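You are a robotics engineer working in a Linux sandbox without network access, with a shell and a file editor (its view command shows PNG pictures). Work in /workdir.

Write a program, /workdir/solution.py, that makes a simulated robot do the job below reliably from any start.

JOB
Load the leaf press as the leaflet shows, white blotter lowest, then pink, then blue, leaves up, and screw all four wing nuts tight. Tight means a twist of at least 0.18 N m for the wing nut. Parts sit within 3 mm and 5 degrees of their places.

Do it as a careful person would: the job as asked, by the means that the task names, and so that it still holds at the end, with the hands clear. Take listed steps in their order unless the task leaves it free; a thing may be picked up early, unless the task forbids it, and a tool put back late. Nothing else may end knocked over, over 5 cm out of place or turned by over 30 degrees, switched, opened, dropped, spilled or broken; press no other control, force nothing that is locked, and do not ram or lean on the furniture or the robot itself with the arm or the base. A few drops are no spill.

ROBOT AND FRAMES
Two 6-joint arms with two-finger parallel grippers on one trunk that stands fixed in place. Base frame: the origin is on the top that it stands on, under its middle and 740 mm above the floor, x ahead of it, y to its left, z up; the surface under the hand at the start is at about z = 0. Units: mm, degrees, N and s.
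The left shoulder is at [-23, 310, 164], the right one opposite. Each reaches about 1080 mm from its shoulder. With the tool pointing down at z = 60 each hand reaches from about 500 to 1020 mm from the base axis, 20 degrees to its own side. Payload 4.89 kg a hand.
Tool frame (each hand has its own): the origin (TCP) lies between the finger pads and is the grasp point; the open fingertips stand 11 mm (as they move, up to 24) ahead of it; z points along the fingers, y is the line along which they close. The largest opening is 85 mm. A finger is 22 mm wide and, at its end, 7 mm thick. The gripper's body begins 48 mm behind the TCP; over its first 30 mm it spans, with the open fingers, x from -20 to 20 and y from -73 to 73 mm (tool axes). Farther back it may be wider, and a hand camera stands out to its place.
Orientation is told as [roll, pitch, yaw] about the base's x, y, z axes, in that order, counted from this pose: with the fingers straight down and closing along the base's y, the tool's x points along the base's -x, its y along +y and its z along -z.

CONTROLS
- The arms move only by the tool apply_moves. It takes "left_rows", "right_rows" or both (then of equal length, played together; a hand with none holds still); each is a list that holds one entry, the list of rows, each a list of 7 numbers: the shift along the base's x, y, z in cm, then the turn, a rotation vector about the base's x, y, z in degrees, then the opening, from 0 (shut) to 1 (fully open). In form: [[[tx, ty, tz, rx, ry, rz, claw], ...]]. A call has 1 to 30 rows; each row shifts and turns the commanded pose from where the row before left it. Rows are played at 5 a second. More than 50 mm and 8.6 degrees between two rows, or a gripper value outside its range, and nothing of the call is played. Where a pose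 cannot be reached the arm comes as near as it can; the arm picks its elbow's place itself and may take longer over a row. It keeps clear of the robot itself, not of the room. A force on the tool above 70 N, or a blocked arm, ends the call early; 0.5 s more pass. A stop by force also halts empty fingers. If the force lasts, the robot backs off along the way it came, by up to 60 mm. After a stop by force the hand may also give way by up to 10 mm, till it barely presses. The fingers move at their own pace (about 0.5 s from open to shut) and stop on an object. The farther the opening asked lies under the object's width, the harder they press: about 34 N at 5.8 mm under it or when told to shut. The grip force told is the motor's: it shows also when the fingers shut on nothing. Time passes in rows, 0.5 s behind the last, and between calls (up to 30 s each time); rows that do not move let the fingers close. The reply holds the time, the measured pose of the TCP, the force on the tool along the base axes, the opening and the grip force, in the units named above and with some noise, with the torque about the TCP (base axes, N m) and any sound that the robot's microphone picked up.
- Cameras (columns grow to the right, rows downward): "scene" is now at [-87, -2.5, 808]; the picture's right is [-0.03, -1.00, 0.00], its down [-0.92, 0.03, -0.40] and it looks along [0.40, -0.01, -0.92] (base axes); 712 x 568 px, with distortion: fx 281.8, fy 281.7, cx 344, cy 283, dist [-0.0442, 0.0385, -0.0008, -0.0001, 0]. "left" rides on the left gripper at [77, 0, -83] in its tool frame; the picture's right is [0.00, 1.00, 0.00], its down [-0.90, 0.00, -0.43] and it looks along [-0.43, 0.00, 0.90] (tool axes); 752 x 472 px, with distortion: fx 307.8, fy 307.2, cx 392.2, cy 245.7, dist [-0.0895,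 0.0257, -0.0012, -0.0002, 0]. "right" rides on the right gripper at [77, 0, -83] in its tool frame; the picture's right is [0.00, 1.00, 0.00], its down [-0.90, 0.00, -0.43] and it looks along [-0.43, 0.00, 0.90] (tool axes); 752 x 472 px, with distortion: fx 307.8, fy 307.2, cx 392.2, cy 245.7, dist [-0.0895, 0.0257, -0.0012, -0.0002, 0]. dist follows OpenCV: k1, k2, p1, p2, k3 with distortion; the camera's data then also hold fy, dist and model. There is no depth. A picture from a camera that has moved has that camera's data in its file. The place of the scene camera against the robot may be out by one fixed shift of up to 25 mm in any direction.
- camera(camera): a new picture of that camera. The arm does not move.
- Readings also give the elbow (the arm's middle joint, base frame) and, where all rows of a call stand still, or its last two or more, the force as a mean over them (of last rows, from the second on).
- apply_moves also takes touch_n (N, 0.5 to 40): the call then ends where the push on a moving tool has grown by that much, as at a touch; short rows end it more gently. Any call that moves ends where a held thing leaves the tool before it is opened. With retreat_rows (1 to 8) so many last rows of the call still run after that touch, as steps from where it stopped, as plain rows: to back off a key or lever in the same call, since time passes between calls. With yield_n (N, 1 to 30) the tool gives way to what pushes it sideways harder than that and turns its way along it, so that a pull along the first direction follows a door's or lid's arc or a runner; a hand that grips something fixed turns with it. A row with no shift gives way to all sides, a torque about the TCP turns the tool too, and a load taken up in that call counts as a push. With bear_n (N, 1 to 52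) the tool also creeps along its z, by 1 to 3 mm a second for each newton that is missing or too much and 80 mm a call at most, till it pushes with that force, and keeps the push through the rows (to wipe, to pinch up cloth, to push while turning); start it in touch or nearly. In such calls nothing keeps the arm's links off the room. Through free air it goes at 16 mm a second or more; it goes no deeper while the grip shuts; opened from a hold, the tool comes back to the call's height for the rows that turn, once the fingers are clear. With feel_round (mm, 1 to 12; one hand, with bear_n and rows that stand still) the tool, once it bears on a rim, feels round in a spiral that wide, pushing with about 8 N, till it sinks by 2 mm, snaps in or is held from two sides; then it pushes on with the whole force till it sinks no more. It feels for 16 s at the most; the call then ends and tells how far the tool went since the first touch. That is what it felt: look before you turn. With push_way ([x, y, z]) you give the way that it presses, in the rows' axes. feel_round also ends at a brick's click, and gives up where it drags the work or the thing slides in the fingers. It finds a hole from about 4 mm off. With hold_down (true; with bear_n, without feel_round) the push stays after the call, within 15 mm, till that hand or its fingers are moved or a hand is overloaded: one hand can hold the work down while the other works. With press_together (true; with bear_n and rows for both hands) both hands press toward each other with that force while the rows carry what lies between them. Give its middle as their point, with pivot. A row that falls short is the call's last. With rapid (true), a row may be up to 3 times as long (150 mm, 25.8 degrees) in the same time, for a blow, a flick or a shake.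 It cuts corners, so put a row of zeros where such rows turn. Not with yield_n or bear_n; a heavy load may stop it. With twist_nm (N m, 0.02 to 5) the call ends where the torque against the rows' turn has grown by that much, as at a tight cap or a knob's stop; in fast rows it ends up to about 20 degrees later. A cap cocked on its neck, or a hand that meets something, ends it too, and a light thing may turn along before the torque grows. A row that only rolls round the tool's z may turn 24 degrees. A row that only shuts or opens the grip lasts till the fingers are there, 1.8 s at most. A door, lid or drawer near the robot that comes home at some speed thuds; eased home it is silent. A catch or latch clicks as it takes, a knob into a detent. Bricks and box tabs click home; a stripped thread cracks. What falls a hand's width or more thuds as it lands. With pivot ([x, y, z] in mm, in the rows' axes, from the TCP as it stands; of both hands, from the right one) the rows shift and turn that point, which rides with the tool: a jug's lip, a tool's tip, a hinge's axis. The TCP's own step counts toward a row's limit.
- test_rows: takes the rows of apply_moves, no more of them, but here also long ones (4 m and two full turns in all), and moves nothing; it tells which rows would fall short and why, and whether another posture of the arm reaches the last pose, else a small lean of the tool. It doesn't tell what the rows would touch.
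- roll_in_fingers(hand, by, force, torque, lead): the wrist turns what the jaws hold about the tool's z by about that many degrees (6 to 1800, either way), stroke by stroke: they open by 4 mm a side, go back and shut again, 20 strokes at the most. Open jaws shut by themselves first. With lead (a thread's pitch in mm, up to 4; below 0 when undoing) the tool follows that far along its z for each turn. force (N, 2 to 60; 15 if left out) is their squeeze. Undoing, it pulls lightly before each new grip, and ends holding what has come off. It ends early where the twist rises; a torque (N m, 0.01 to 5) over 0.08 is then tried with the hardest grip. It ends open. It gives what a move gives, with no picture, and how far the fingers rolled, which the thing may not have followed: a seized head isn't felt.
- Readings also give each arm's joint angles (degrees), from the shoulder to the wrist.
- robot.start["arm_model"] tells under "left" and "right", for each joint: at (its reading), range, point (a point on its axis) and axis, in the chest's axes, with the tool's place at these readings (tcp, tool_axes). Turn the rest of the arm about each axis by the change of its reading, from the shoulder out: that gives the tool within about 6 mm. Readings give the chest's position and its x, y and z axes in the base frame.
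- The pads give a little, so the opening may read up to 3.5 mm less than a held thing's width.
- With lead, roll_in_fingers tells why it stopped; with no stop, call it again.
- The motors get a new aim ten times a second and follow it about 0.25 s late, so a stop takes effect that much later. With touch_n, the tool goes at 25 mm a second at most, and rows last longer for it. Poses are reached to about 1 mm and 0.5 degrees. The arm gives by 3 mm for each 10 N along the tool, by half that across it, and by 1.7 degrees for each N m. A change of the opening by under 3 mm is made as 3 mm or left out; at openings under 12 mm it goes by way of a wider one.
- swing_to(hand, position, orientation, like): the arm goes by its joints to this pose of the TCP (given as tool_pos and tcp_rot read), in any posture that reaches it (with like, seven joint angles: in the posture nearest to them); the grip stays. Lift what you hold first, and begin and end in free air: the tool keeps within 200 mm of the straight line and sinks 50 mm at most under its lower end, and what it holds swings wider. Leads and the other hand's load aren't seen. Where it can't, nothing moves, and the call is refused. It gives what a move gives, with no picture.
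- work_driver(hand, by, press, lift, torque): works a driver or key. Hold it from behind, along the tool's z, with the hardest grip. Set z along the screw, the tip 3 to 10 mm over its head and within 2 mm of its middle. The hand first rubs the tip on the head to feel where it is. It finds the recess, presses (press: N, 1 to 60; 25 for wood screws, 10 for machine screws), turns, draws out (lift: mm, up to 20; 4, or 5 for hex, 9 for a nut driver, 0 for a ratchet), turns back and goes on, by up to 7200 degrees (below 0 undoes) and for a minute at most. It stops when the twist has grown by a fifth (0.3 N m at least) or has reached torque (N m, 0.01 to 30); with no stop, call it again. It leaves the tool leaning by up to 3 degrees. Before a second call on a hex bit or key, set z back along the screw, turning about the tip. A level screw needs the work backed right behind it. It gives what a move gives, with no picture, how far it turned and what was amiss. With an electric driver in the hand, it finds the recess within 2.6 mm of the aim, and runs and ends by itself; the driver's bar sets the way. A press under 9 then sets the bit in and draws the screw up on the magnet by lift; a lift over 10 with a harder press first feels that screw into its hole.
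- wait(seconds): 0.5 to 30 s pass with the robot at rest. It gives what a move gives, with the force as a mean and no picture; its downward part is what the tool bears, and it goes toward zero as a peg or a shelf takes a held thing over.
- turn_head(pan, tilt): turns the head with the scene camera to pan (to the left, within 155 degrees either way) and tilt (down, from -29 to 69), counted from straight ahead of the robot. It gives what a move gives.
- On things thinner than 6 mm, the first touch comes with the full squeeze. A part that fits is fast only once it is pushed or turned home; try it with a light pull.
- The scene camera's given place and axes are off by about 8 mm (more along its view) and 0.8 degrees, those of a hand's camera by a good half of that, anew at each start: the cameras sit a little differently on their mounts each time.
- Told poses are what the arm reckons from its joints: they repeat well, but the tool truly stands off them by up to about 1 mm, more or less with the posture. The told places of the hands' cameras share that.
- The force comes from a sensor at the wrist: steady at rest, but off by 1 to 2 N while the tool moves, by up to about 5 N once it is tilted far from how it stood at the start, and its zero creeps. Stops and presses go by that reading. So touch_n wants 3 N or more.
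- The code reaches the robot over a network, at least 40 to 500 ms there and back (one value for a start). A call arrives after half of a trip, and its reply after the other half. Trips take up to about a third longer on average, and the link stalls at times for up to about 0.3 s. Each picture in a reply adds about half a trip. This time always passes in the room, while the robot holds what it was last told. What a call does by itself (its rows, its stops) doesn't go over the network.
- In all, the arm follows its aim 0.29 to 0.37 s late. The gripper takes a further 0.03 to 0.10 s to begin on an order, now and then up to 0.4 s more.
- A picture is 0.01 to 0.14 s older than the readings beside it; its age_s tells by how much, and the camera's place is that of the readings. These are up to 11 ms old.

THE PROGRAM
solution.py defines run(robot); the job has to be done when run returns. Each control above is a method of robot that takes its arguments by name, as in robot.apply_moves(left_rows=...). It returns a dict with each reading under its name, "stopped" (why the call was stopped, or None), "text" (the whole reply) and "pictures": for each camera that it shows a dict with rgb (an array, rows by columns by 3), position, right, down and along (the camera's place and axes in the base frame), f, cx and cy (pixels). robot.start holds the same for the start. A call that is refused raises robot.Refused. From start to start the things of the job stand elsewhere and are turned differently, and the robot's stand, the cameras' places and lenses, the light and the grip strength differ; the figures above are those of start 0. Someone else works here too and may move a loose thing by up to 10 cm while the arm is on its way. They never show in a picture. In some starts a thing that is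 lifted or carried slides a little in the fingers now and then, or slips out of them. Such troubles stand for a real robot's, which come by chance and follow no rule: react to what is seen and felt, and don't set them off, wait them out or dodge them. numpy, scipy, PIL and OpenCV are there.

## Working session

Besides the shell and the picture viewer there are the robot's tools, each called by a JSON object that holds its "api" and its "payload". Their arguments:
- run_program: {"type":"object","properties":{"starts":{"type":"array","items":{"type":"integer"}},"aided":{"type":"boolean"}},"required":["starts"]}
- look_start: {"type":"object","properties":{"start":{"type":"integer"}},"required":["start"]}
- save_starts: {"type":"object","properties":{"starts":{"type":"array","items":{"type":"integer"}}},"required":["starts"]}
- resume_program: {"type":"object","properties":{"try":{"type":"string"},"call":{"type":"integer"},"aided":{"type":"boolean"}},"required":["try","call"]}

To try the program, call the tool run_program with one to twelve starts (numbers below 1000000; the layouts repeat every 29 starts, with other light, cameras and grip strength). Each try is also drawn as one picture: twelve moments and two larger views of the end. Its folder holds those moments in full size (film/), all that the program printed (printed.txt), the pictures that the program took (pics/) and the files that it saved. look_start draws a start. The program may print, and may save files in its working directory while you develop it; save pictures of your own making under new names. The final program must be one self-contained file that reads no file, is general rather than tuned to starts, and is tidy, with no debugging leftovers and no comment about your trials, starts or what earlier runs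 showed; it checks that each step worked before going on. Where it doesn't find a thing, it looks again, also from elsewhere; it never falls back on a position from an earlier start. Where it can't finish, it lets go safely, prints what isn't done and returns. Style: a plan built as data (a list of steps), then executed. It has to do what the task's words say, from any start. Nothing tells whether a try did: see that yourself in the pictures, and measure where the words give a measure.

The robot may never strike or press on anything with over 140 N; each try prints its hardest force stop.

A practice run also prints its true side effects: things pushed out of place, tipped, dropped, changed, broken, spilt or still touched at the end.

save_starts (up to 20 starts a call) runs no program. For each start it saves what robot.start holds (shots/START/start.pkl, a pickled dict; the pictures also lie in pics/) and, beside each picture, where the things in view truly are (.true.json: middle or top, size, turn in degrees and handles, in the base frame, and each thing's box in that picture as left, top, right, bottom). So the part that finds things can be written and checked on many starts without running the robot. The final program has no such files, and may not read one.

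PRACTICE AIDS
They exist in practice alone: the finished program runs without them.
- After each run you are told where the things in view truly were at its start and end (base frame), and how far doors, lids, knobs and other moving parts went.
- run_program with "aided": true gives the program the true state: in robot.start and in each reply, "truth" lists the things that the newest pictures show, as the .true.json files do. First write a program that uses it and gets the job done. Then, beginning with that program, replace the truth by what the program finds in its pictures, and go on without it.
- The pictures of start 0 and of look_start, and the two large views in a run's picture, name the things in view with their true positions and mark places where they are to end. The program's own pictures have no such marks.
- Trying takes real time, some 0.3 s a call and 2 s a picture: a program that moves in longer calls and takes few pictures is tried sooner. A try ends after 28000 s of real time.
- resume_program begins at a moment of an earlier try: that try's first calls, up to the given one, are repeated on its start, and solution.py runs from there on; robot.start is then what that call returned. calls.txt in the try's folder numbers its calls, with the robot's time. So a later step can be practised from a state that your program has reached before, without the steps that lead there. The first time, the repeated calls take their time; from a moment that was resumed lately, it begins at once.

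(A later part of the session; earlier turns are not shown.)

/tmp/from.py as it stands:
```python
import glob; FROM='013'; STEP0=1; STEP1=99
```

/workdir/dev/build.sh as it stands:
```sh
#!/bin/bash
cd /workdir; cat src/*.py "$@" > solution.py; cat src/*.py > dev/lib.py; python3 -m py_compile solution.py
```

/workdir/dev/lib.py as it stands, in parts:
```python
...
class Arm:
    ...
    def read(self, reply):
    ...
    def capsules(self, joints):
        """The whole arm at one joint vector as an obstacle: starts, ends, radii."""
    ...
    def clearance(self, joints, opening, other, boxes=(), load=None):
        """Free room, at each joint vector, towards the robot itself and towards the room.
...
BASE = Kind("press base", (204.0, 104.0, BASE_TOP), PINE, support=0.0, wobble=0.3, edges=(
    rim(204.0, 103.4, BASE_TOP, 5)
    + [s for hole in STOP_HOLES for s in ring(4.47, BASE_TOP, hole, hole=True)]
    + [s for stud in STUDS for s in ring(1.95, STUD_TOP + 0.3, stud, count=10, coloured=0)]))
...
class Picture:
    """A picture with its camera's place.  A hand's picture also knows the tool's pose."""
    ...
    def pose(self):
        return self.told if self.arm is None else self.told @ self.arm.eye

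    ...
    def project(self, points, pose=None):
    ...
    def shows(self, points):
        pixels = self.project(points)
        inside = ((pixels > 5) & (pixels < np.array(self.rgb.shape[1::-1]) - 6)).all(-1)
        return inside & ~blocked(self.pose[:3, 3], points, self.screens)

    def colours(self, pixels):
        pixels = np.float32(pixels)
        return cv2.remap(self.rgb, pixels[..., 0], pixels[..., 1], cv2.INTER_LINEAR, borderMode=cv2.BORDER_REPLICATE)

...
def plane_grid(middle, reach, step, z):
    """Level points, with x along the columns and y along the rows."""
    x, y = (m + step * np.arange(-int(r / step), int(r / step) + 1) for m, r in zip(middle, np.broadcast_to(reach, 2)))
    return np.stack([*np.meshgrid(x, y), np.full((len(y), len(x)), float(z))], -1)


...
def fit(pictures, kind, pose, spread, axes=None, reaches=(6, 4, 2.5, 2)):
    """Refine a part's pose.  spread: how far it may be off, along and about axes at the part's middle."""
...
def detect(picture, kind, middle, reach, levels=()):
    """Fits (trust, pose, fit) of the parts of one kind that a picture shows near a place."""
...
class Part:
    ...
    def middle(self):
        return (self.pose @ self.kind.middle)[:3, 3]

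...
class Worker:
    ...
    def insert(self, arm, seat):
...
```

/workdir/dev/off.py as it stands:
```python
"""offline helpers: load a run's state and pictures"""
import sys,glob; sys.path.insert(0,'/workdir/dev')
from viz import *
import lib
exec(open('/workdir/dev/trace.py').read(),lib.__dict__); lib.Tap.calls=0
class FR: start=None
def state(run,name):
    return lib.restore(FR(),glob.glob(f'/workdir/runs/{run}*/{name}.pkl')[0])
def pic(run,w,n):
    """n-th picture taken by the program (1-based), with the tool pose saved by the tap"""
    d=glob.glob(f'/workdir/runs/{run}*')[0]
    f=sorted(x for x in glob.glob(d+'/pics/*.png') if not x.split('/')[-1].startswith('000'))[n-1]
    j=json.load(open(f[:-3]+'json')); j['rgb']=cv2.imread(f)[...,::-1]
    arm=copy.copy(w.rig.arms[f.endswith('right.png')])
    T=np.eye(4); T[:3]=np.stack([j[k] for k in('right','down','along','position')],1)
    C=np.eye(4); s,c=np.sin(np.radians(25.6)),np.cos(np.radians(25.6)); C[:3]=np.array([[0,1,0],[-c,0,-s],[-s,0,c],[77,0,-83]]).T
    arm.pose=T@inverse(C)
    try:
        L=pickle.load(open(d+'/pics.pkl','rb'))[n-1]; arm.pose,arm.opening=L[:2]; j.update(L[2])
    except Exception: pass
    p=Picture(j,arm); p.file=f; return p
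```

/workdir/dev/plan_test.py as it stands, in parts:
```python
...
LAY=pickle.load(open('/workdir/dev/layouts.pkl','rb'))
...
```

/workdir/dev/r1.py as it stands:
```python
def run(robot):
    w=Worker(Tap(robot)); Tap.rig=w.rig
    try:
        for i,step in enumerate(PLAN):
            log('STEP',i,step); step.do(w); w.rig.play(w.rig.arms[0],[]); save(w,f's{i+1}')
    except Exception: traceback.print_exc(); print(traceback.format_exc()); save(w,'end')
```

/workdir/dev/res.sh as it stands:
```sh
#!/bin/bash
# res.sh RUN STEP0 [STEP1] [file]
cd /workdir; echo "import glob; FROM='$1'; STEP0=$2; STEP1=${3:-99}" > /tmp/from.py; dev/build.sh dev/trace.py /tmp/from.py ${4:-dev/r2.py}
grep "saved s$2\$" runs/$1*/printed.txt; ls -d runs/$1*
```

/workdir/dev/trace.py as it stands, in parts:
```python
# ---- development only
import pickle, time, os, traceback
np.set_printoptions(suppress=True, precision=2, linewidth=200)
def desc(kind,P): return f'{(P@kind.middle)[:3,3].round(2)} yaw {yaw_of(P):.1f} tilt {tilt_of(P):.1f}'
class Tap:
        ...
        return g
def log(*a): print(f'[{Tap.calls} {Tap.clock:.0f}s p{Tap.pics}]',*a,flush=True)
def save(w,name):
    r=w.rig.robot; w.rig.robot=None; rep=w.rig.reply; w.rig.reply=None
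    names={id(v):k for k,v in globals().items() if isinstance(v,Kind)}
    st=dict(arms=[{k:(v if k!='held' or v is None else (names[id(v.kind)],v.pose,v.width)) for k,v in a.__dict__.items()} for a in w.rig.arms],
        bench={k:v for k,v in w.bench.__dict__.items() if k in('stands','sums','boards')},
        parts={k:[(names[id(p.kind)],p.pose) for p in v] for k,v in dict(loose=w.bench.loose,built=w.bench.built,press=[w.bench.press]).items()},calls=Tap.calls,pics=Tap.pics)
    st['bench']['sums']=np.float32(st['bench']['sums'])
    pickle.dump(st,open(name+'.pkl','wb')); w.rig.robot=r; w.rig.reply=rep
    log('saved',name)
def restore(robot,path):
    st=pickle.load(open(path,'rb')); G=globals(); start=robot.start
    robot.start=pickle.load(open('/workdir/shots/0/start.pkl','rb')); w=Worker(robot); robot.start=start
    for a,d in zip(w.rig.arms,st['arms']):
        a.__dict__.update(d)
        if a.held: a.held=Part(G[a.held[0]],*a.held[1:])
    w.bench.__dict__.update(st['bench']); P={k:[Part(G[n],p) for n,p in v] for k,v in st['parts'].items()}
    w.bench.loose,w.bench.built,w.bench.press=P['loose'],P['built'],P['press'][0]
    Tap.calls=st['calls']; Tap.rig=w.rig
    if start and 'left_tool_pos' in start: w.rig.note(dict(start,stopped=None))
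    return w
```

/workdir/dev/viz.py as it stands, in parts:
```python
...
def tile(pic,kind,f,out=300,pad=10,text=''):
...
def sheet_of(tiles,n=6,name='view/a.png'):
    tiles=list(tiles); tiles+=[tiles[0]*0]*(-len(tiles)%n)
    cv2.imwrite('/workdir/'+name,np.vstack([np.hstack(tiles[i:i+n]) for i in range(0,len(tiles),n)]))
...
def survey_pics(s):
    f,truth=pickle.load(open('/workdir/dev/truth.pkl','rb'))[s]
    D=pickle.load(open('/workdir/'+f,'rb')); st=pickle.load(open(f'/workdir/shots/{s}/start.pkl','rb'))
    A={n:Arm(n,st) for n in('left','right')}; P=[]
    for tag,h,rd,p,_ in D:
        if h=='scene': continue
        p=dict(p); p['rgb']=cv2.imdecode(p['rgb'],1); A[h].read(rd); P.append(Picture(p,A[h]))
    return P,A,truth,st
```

```bash
cd /workdir && python3 - <<'E'
p='/workdir/dev/trace.py'; s=open(p).read()
s=s.replace("def log(*a): print(f'[{Tap.calls} {Tap.clock:.0f}s p{Tap.pics}]',*a,flush=True)","""def log(*a):
    if __name__=='lib': return print(*a)
    with open('log.txt','a') as f: print(f'[{Tap.calls} {Tap.clock:.0f}s p{Tap.pics}]',*a,file=f)
def crashed(w):
    t=traceback.extract_tb(sys.exc_info()[2]); m=repr(sys.exc_info()[1])[:200]+' @ '+' '.join(f'{f.name}:{f.lineno}' for f in t[2:]); log('CRASH',m); print(m); save(w,'end')""").replace("import pickle, time, os, traceback","import pickle, time, os, sys, traceback")
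s=s.replace("press=[w.bench.press]).items()","press=[w.bench.press] if w.bench.press else []).items()").replace("P['press'][0]","(P['press']+[None])[0]")
open(p,'w').write(s)
import re
for f in('r1','r2'):
    p=f'/workdir/dev/{f}.py'; s=open(p).read(); s=re.sub(r"except Exception:.*","except Exception: crashed(w)",s); open(p,'w').write(s)
E
sed -i 's/printed.txt/log.txt/' dev/res.sh; dev/build.sh dev/trace.py dev/r1.py
cat > /tmp/a.py <<'E'
import sys; sys.path.insert(0,'/workdir/dev')
from off import *
w=state('021_start2','end'); T=[]
print(desc(BASE,w.bench.press.pose))
for n in range(11,16):
    p=pic('021_start2',w,n); F=detect(p,BASE,w.bench.press.middle(),150); print(p.grey,p.arm.grey,[(round(t,2),f.quality,f.shown,f.colour) for t,_,f in F])
    f=F[0][2] if F else fit([p],BASE,w.bench.press.pose,(4,4,5,.3,.3,6)); T.append(tile(p,BASE,f,500,30))
sheet_of(T,3)
w=state('021_start3','end')
for a in w.rig.arms: print(a.name,a.joints,a.pose[:3,3],a.force,a.parking)
a=w.rig.arms[1]; o=w.rig.arms[0]; print(a.clearance(a.joints,85,o.capsules(o.joints))[0])
E
python3 /tmp/a.py; tail -5 runs/021_start3/calls.txt
```

```text
[329.5 -69.9  -4.4] yaw 125.0 tilt 0.4
[-0.02 -0.17  4.99] [-0.02 -0.17  5.01] [(np.float64(0.51), np.float64(0.5056818181818182), 0.9777777777777777, np.float64(0.7674620547399154))]
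[-0.02 -0.17  5.05] [-0.02 -0.17  5.01] [(np.float64(0.48), np.float64(0.4823529411764706), 0.9444444444444444, np.float64(0.84201641867386))]
[-0.02 -0.17  4.92] [-0.02 -0.17  5.01] [(np.float64(0.94), np.float64(0.9444444444444444), 1.0, np.float64(0.976302825354478))]
[-0.02 -0.17  4.99] [-0.02 -0.17  5.01] [(np.float64(0.59), np.float64(0.5888888888888889), 1.0, np.float64(0.8571773402382907))]
[-0.02 -0.17  5.03] [-0.02 -0.17  5.01] [(np.float64(0.46), np.float64(0.4588235294117647), 0.9444444444444444, np.float64(0.7633358142558254))]
left [-100.   -12.4  107.8   95.7   89.9   -9.7] [122.7 837.4 300.3] [ 0.3 -0.1  0.1] 100
right [ 5.9 23.8 66.6 72.6 84.5 16.9] [ 625.4 -203.7  289.3] [-0.9 -0.7 -0.2] None
[20.36]
20 52.3 s apply_moves
21 52.8 s camera
22 55.6 s apply_moves
23 56.1 s camera
24 65.0 s apply_moves
```

View /workdir/runs/021_start3/film.png

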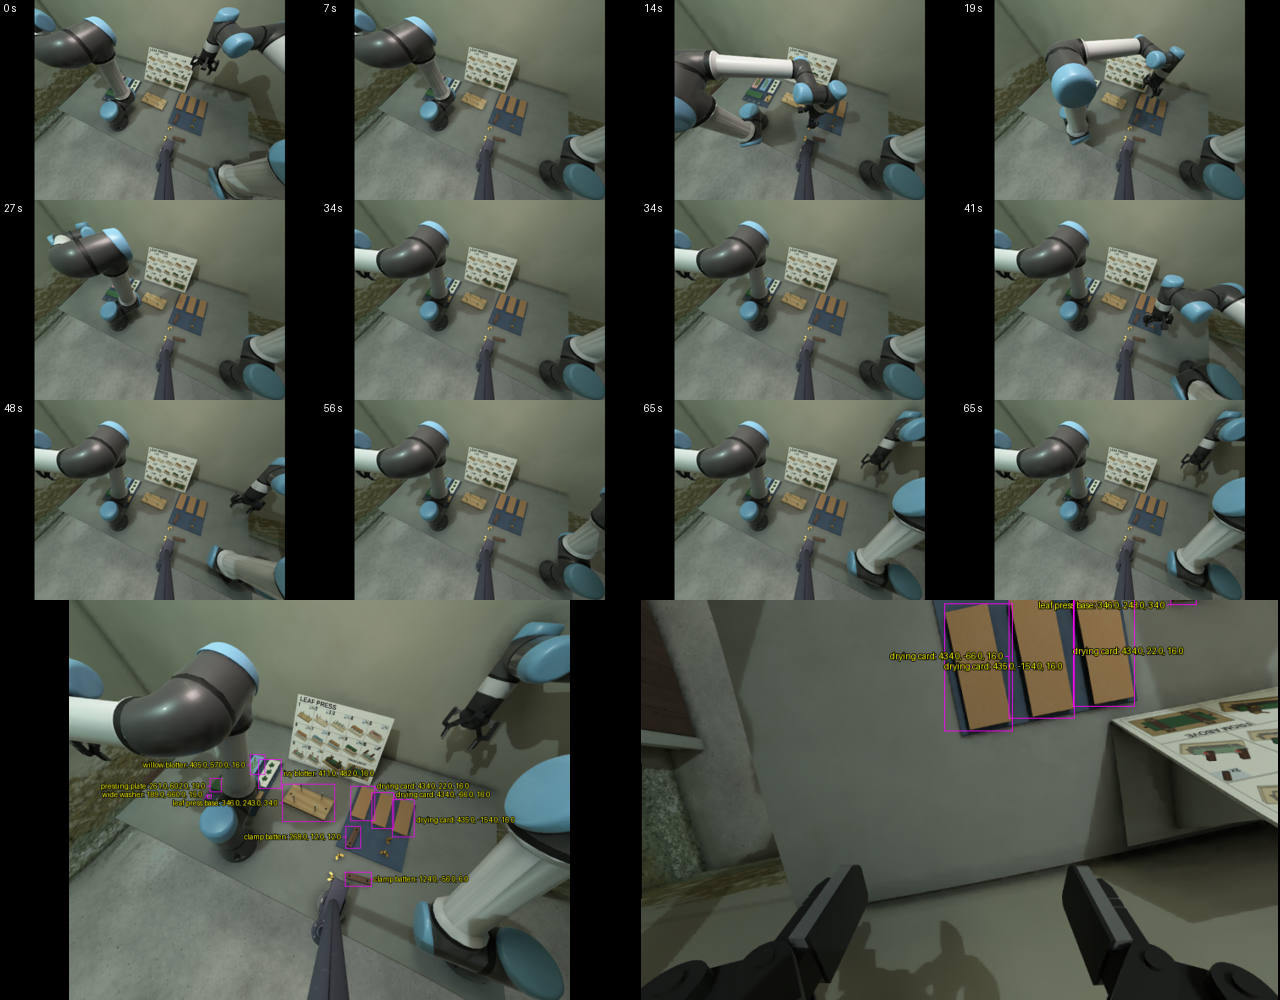

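```bash
cd /workdir && cp view/a.png view/b.png && cat > /tmp/b.py <<'E'
import sys; sys.path.insert(0,'/workdir/dev')
from viz import *
T=[]
for s in range(29):
    f,truth=pickle.load(open('/workdir/dev/truth.pkl','rb'))[s]
    D=pickle.load(open('/workdir/'+f,'rb')); p=dict(D[-1][3]); p['rgb']=cv2.imdecode(p['rgb'],1); p=Picture(p)
    g=plane_grid((680,0),(200,600),3,0); im=np.uint8(255*(p.colours(p.project(g))/255)**.8)[...,::-1].transpose(1,0,2)[::-1,::-1].copy()
    for x in (550,600,650,700,750,800):
        r=int(66-(x-680)/3); cv2.line(im,(0,r),(25,r),(0,0,255)); cv2.line(im,(375,r),(400,r),(0,0,255)); cv2.putText(im,str(x),(26,r+3),0,.3,(0,255,255))
    cv2.putText(im,str(s),(200,12),0,.45,(0,0,255)); T.append(im)
sheet_of(T,3)
E
python3 /tmp/b.py
```

```text
(no output)
```

View /workdir/view/a.png

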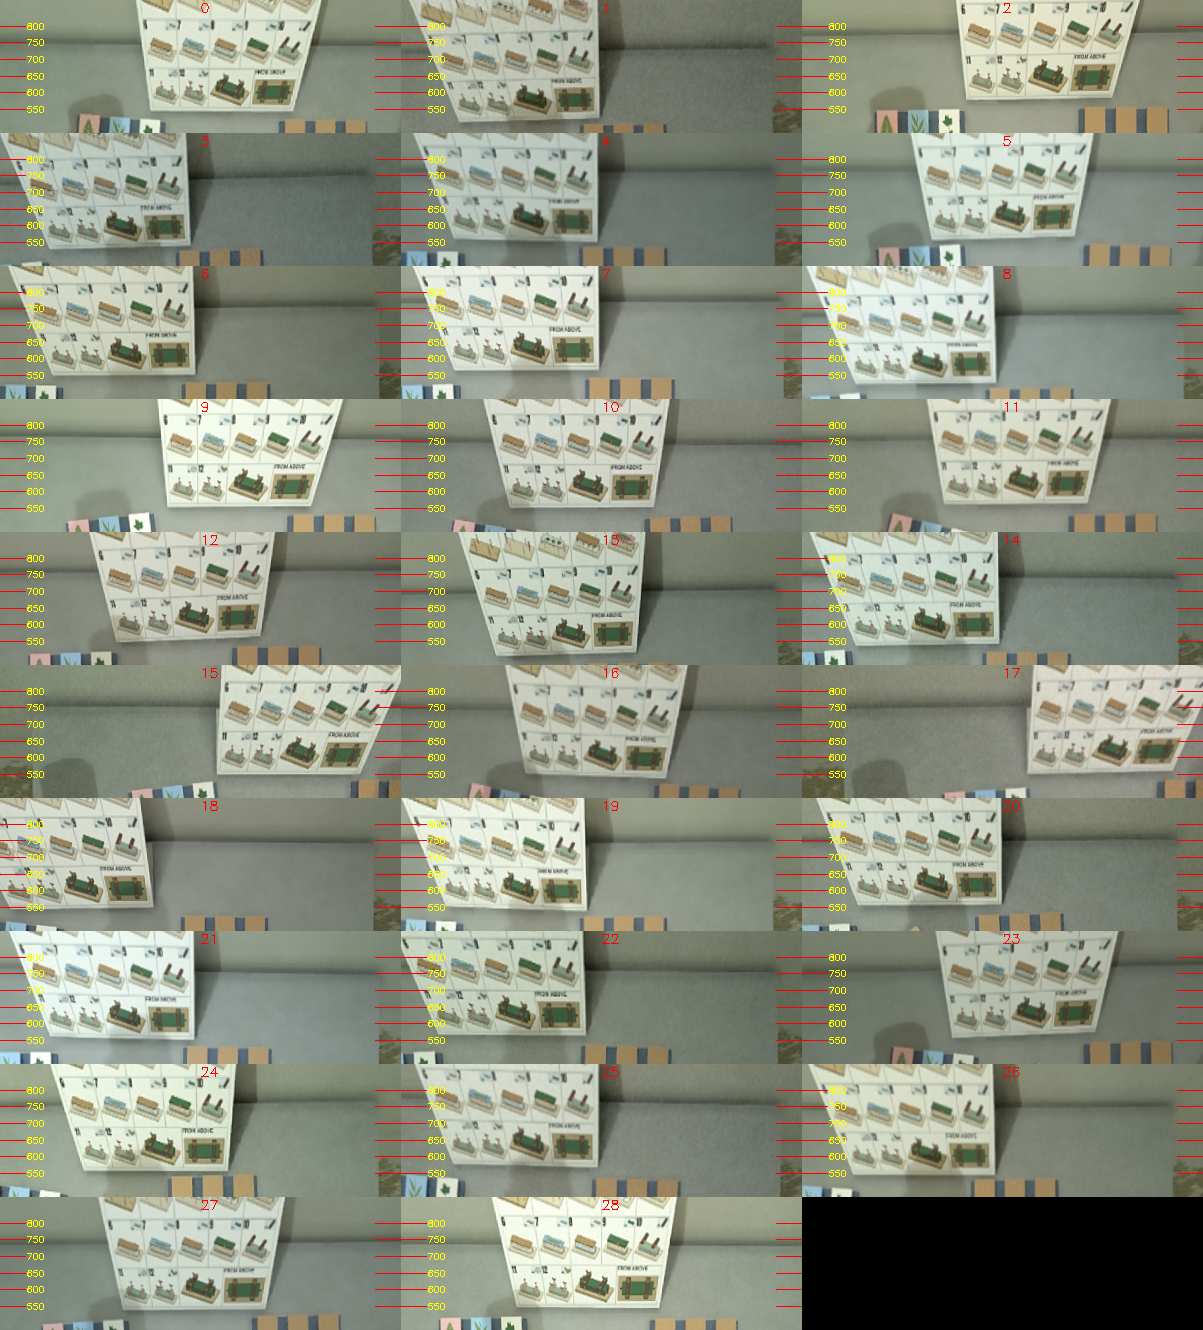

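View /workdir/view/b.png

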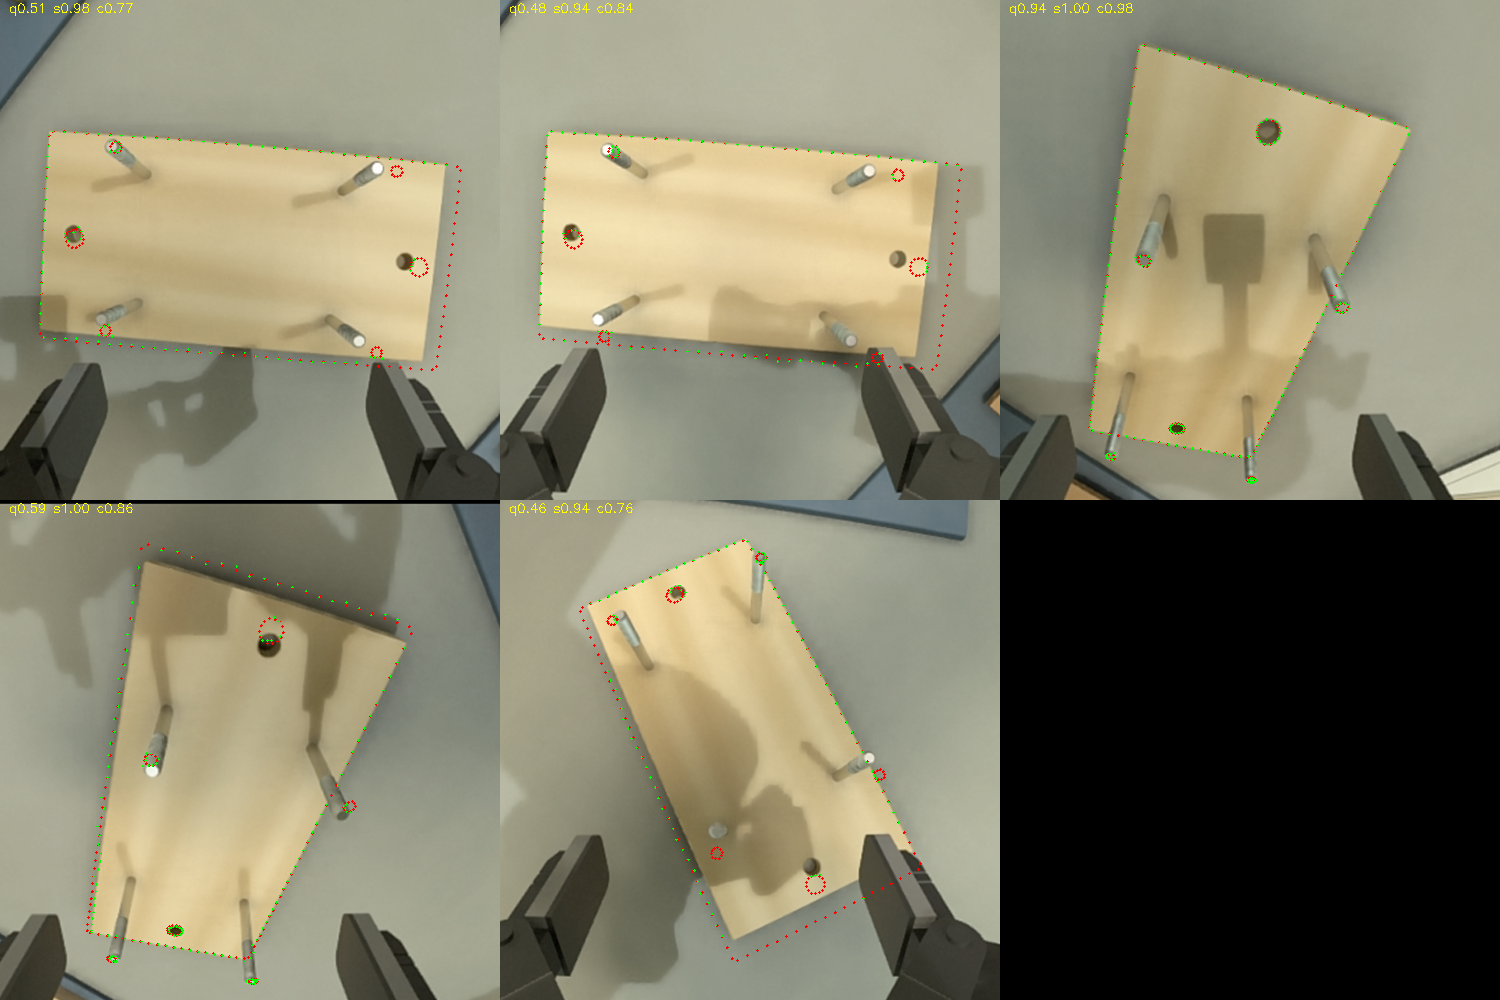

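```bash
cd /workdir && export OMP_NUM_THREADS=1 OPENBLAS_NUM_THREADS=1 && cat > /tmp/b.py <<'E'
import sys; sys.path.insert(0,'/workdir/dev')
from plan_test import *
T=[]
for s in range(29):
    xs=[p[0,3] for k,p,i in LAY[s] if k in(1,2,3,4)]
    print(s,np.round([min(xs),np.mean(xs),max(xs)]),end=' | ')
    if s in (0,1,2,13,8,24):
        P,A,truth,st=survey_pics(s)
        for p in (P[1],P[6]):
            g=plane_grid((600,p.pose[1,3]),(200,300),1.5,0); im=np.uint8(255*(p.colours(p.project(g))/255)**.8*p.shows(g)[...,None])[...,::-1].transpose(1,0,2)[::-1,::-1].copy()
            for x in (500,550,600,650,700,750):
                r=int(133-(x-600)/1.5); cv2.line(im,(0,r),(400,r),(0,0,255)); cv2.putText(im,str(x),(26,r),0,.3,(0,255,255))
            cv2.putText(im,str(s),(200,12),0,.45,(0,0,255)); T.append(im)
sheet_of(T,4)
E
python3 /tmp/b.py
```

```text
0 [419. 429. 434.] | 1 [399. 412. 424.] | 2 [426. 431. 434.] | 3 [400. 420. 436.] | 4 [409. 418. 425.] | 5 [421. 425. 430.] | 6 [423. 426. 429.] | 7 [402. 411. 418.] | 8 [404. 419. 427.] | 9 [401. 420. 425.] | 10 [387. 413. 432.] | 11 [382. 414. 427.] | 12 [401. 416. 426.] | 13 [404. 416. 424.] | 14 [414. 421. 431.] | 15 [408. 420. 430.] | 16 [383. 408. 420.] | 17 [400. 419. 436.] | 18 [388. 412. 427.] | 19 [414. 420. 425.] | 20 [393. 412. 429.] | 21 [401. 417. 432.] | 22 [402. 416. 429.] | 23 [400. 419. 432.] | 24 [393. 419. 434.] | 25 [414. 420. 425.] | 26 [408. 427. 438.] | 27 [414. 428. 443.] | 28 [421. 425. 430.] | 
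```

```bash
cd /workdir && ls -la . src dev && wc -l src/*
```

```text
.:
total 132
drwxr-xr-x 10 agent agent  4096 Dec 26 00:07 .
drwxr-xr-x 22 root  root   4096 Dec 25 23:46 ..
drwxr-xr-x  2 agent agent  4096 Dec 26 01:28 __pycache__
drwxr-xr-x  2 agent agent  4096 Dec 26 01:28 dev
drwxr-xr-x  2 agent agent  4096 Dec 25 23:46 pics
drwxr-xr-x 47 agent agent  4096 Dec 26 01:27 runs
drwxr-xr-x 31 agent agent  4096 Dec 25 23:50 shots
-rw-r--r--  1 agent agent 88200 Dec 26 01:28 solution.py
drwxr-xr-x  2 agent agent  4096 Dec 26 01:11 src
drwxr-xr-x  3 agent agent  4096 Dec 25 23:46 start0
drwxr-xr-x  2 agent agent  4096 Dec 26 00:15 view

dev:
total 50940
drwxr-xr-x  2 agent agent     4096 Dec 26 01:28 .
drwxr-xr-x 10 agent agent     4096 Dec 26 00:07 ..
-rwxr-xr-x  1 agent agent      119 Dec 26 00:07 build.sh
-rw-r--r--  1 agent agent     3955 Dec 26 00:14 cal.py
-rw-r--r--  1 agent agent      975 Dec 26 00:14 cal_left.pkl
-rw-r--r--  1 agent agent      975 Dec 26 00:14 cal_right.pkl
-rw-r--r--  1 agent agent 51779991 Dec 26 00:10 d8.pkl
-rw-r--r--  1 agent agent     1072 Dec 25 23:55 e1.py
-rw-r--r--  1 agent agent     1316 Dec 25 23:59 e2.py
-rw-r--r--  1 agent agent     1341 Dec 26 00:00 e3.py
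-rw-r--r--  1 agent agent     1452 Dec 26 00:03 e4.py
-rw-r--r--  1 agent agent     1830 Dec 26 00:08 e5.py
-rw-r--r--  1 agent agent     1053 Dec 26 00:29 e6.py
-rw-r--r--  1 agent agent     2487 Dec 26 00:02 fitcol.py
-rw-r--r--  1 agent agent      819 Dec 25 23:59 kin0.py
-rw-r--r--  1 agent agent   100889 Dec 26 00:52 layouts.pkl
-rw-r--r--  1 agent agent    85416 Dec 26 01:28 lib.py
-rw-r--r--  1 agent agent     1759 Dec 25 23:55 mini.py
-rw-r--r--  1 agent agent      689 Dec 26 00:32 mk_truth.py
-rw-r--r--  1 agent agent     1122 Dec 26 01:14 off.py
-rw-r--r--  1 agent agent      714 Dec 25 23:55 ov.py
-rw-r--r--  1 agent agent     1086 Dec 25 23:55 ov2.py
-rw-r--r--  1 agent agent     2605 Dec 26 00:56 plan_test.py
-rw-r--r--  1 agent agent      229 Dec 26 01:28 r1.py
-rw-r--r--  1 agent agent      289 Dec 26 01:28 r2.py
-rwxr-xr-x  1 agent agent      238 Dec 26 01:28 res.sh
-rw-r--r--  1 agent agent     2555 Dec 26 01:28 trace.py
-rw-r--r--  1 agent agent     2108 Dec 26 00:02 tri.py
-rw-r--r--  1 agent agent    80706 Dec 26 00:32 truth.pkl
-rw-r--r--  1 agent agent     1623 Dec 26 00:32 viz.py
-rw-r--r--  1 agent agent      601 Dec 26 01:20 x1.py

src:
total 108
drwxr-xr-x  2 agent agent  4096 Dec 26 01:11 .
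drwxr-xr-x 10 agent agent  4096 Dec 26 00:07 ..
-rw-r--r--  1 agent agent  3286 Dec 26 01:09 00_head.py
-rw-r--r--  1 agent agent 10578 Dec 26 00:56 10_arm.py
-rw-r--r--  1 agent agent  9171 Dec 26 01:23 20_motion.py
-rw-r--r--  1 agent agent  7916 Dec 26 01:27 30_parts.py
-rw-r--r--  1 agent agent 17268 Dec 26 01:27 40_vision.py
-rw-r--r--  1 agent agent  7003 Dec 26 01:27 50_bench.py
-rw-r--r--  1 agent agent  7558 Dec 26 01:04 55_planner.py
-rw-r--r--  1 agent agent 11136 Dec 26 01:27 60_looking.py
-rw-r--r--  1 agent agent 10197 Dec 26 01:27 70_skills.py
-rw-r--r--  1 agent agent  1303 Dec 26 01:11 80_plan.py
  106 src/00_head.py
  189 src/10_arm.py
  199 src/20_motion.py
  159 src/30_parts.py
  334 src/40_vision.py
  136 src/50_bench.py
  151 src/55_planner.py
  212 src/60_looking.py
  206 src/70_skills.py
   46 src/80_plan.py
 1738 total
```

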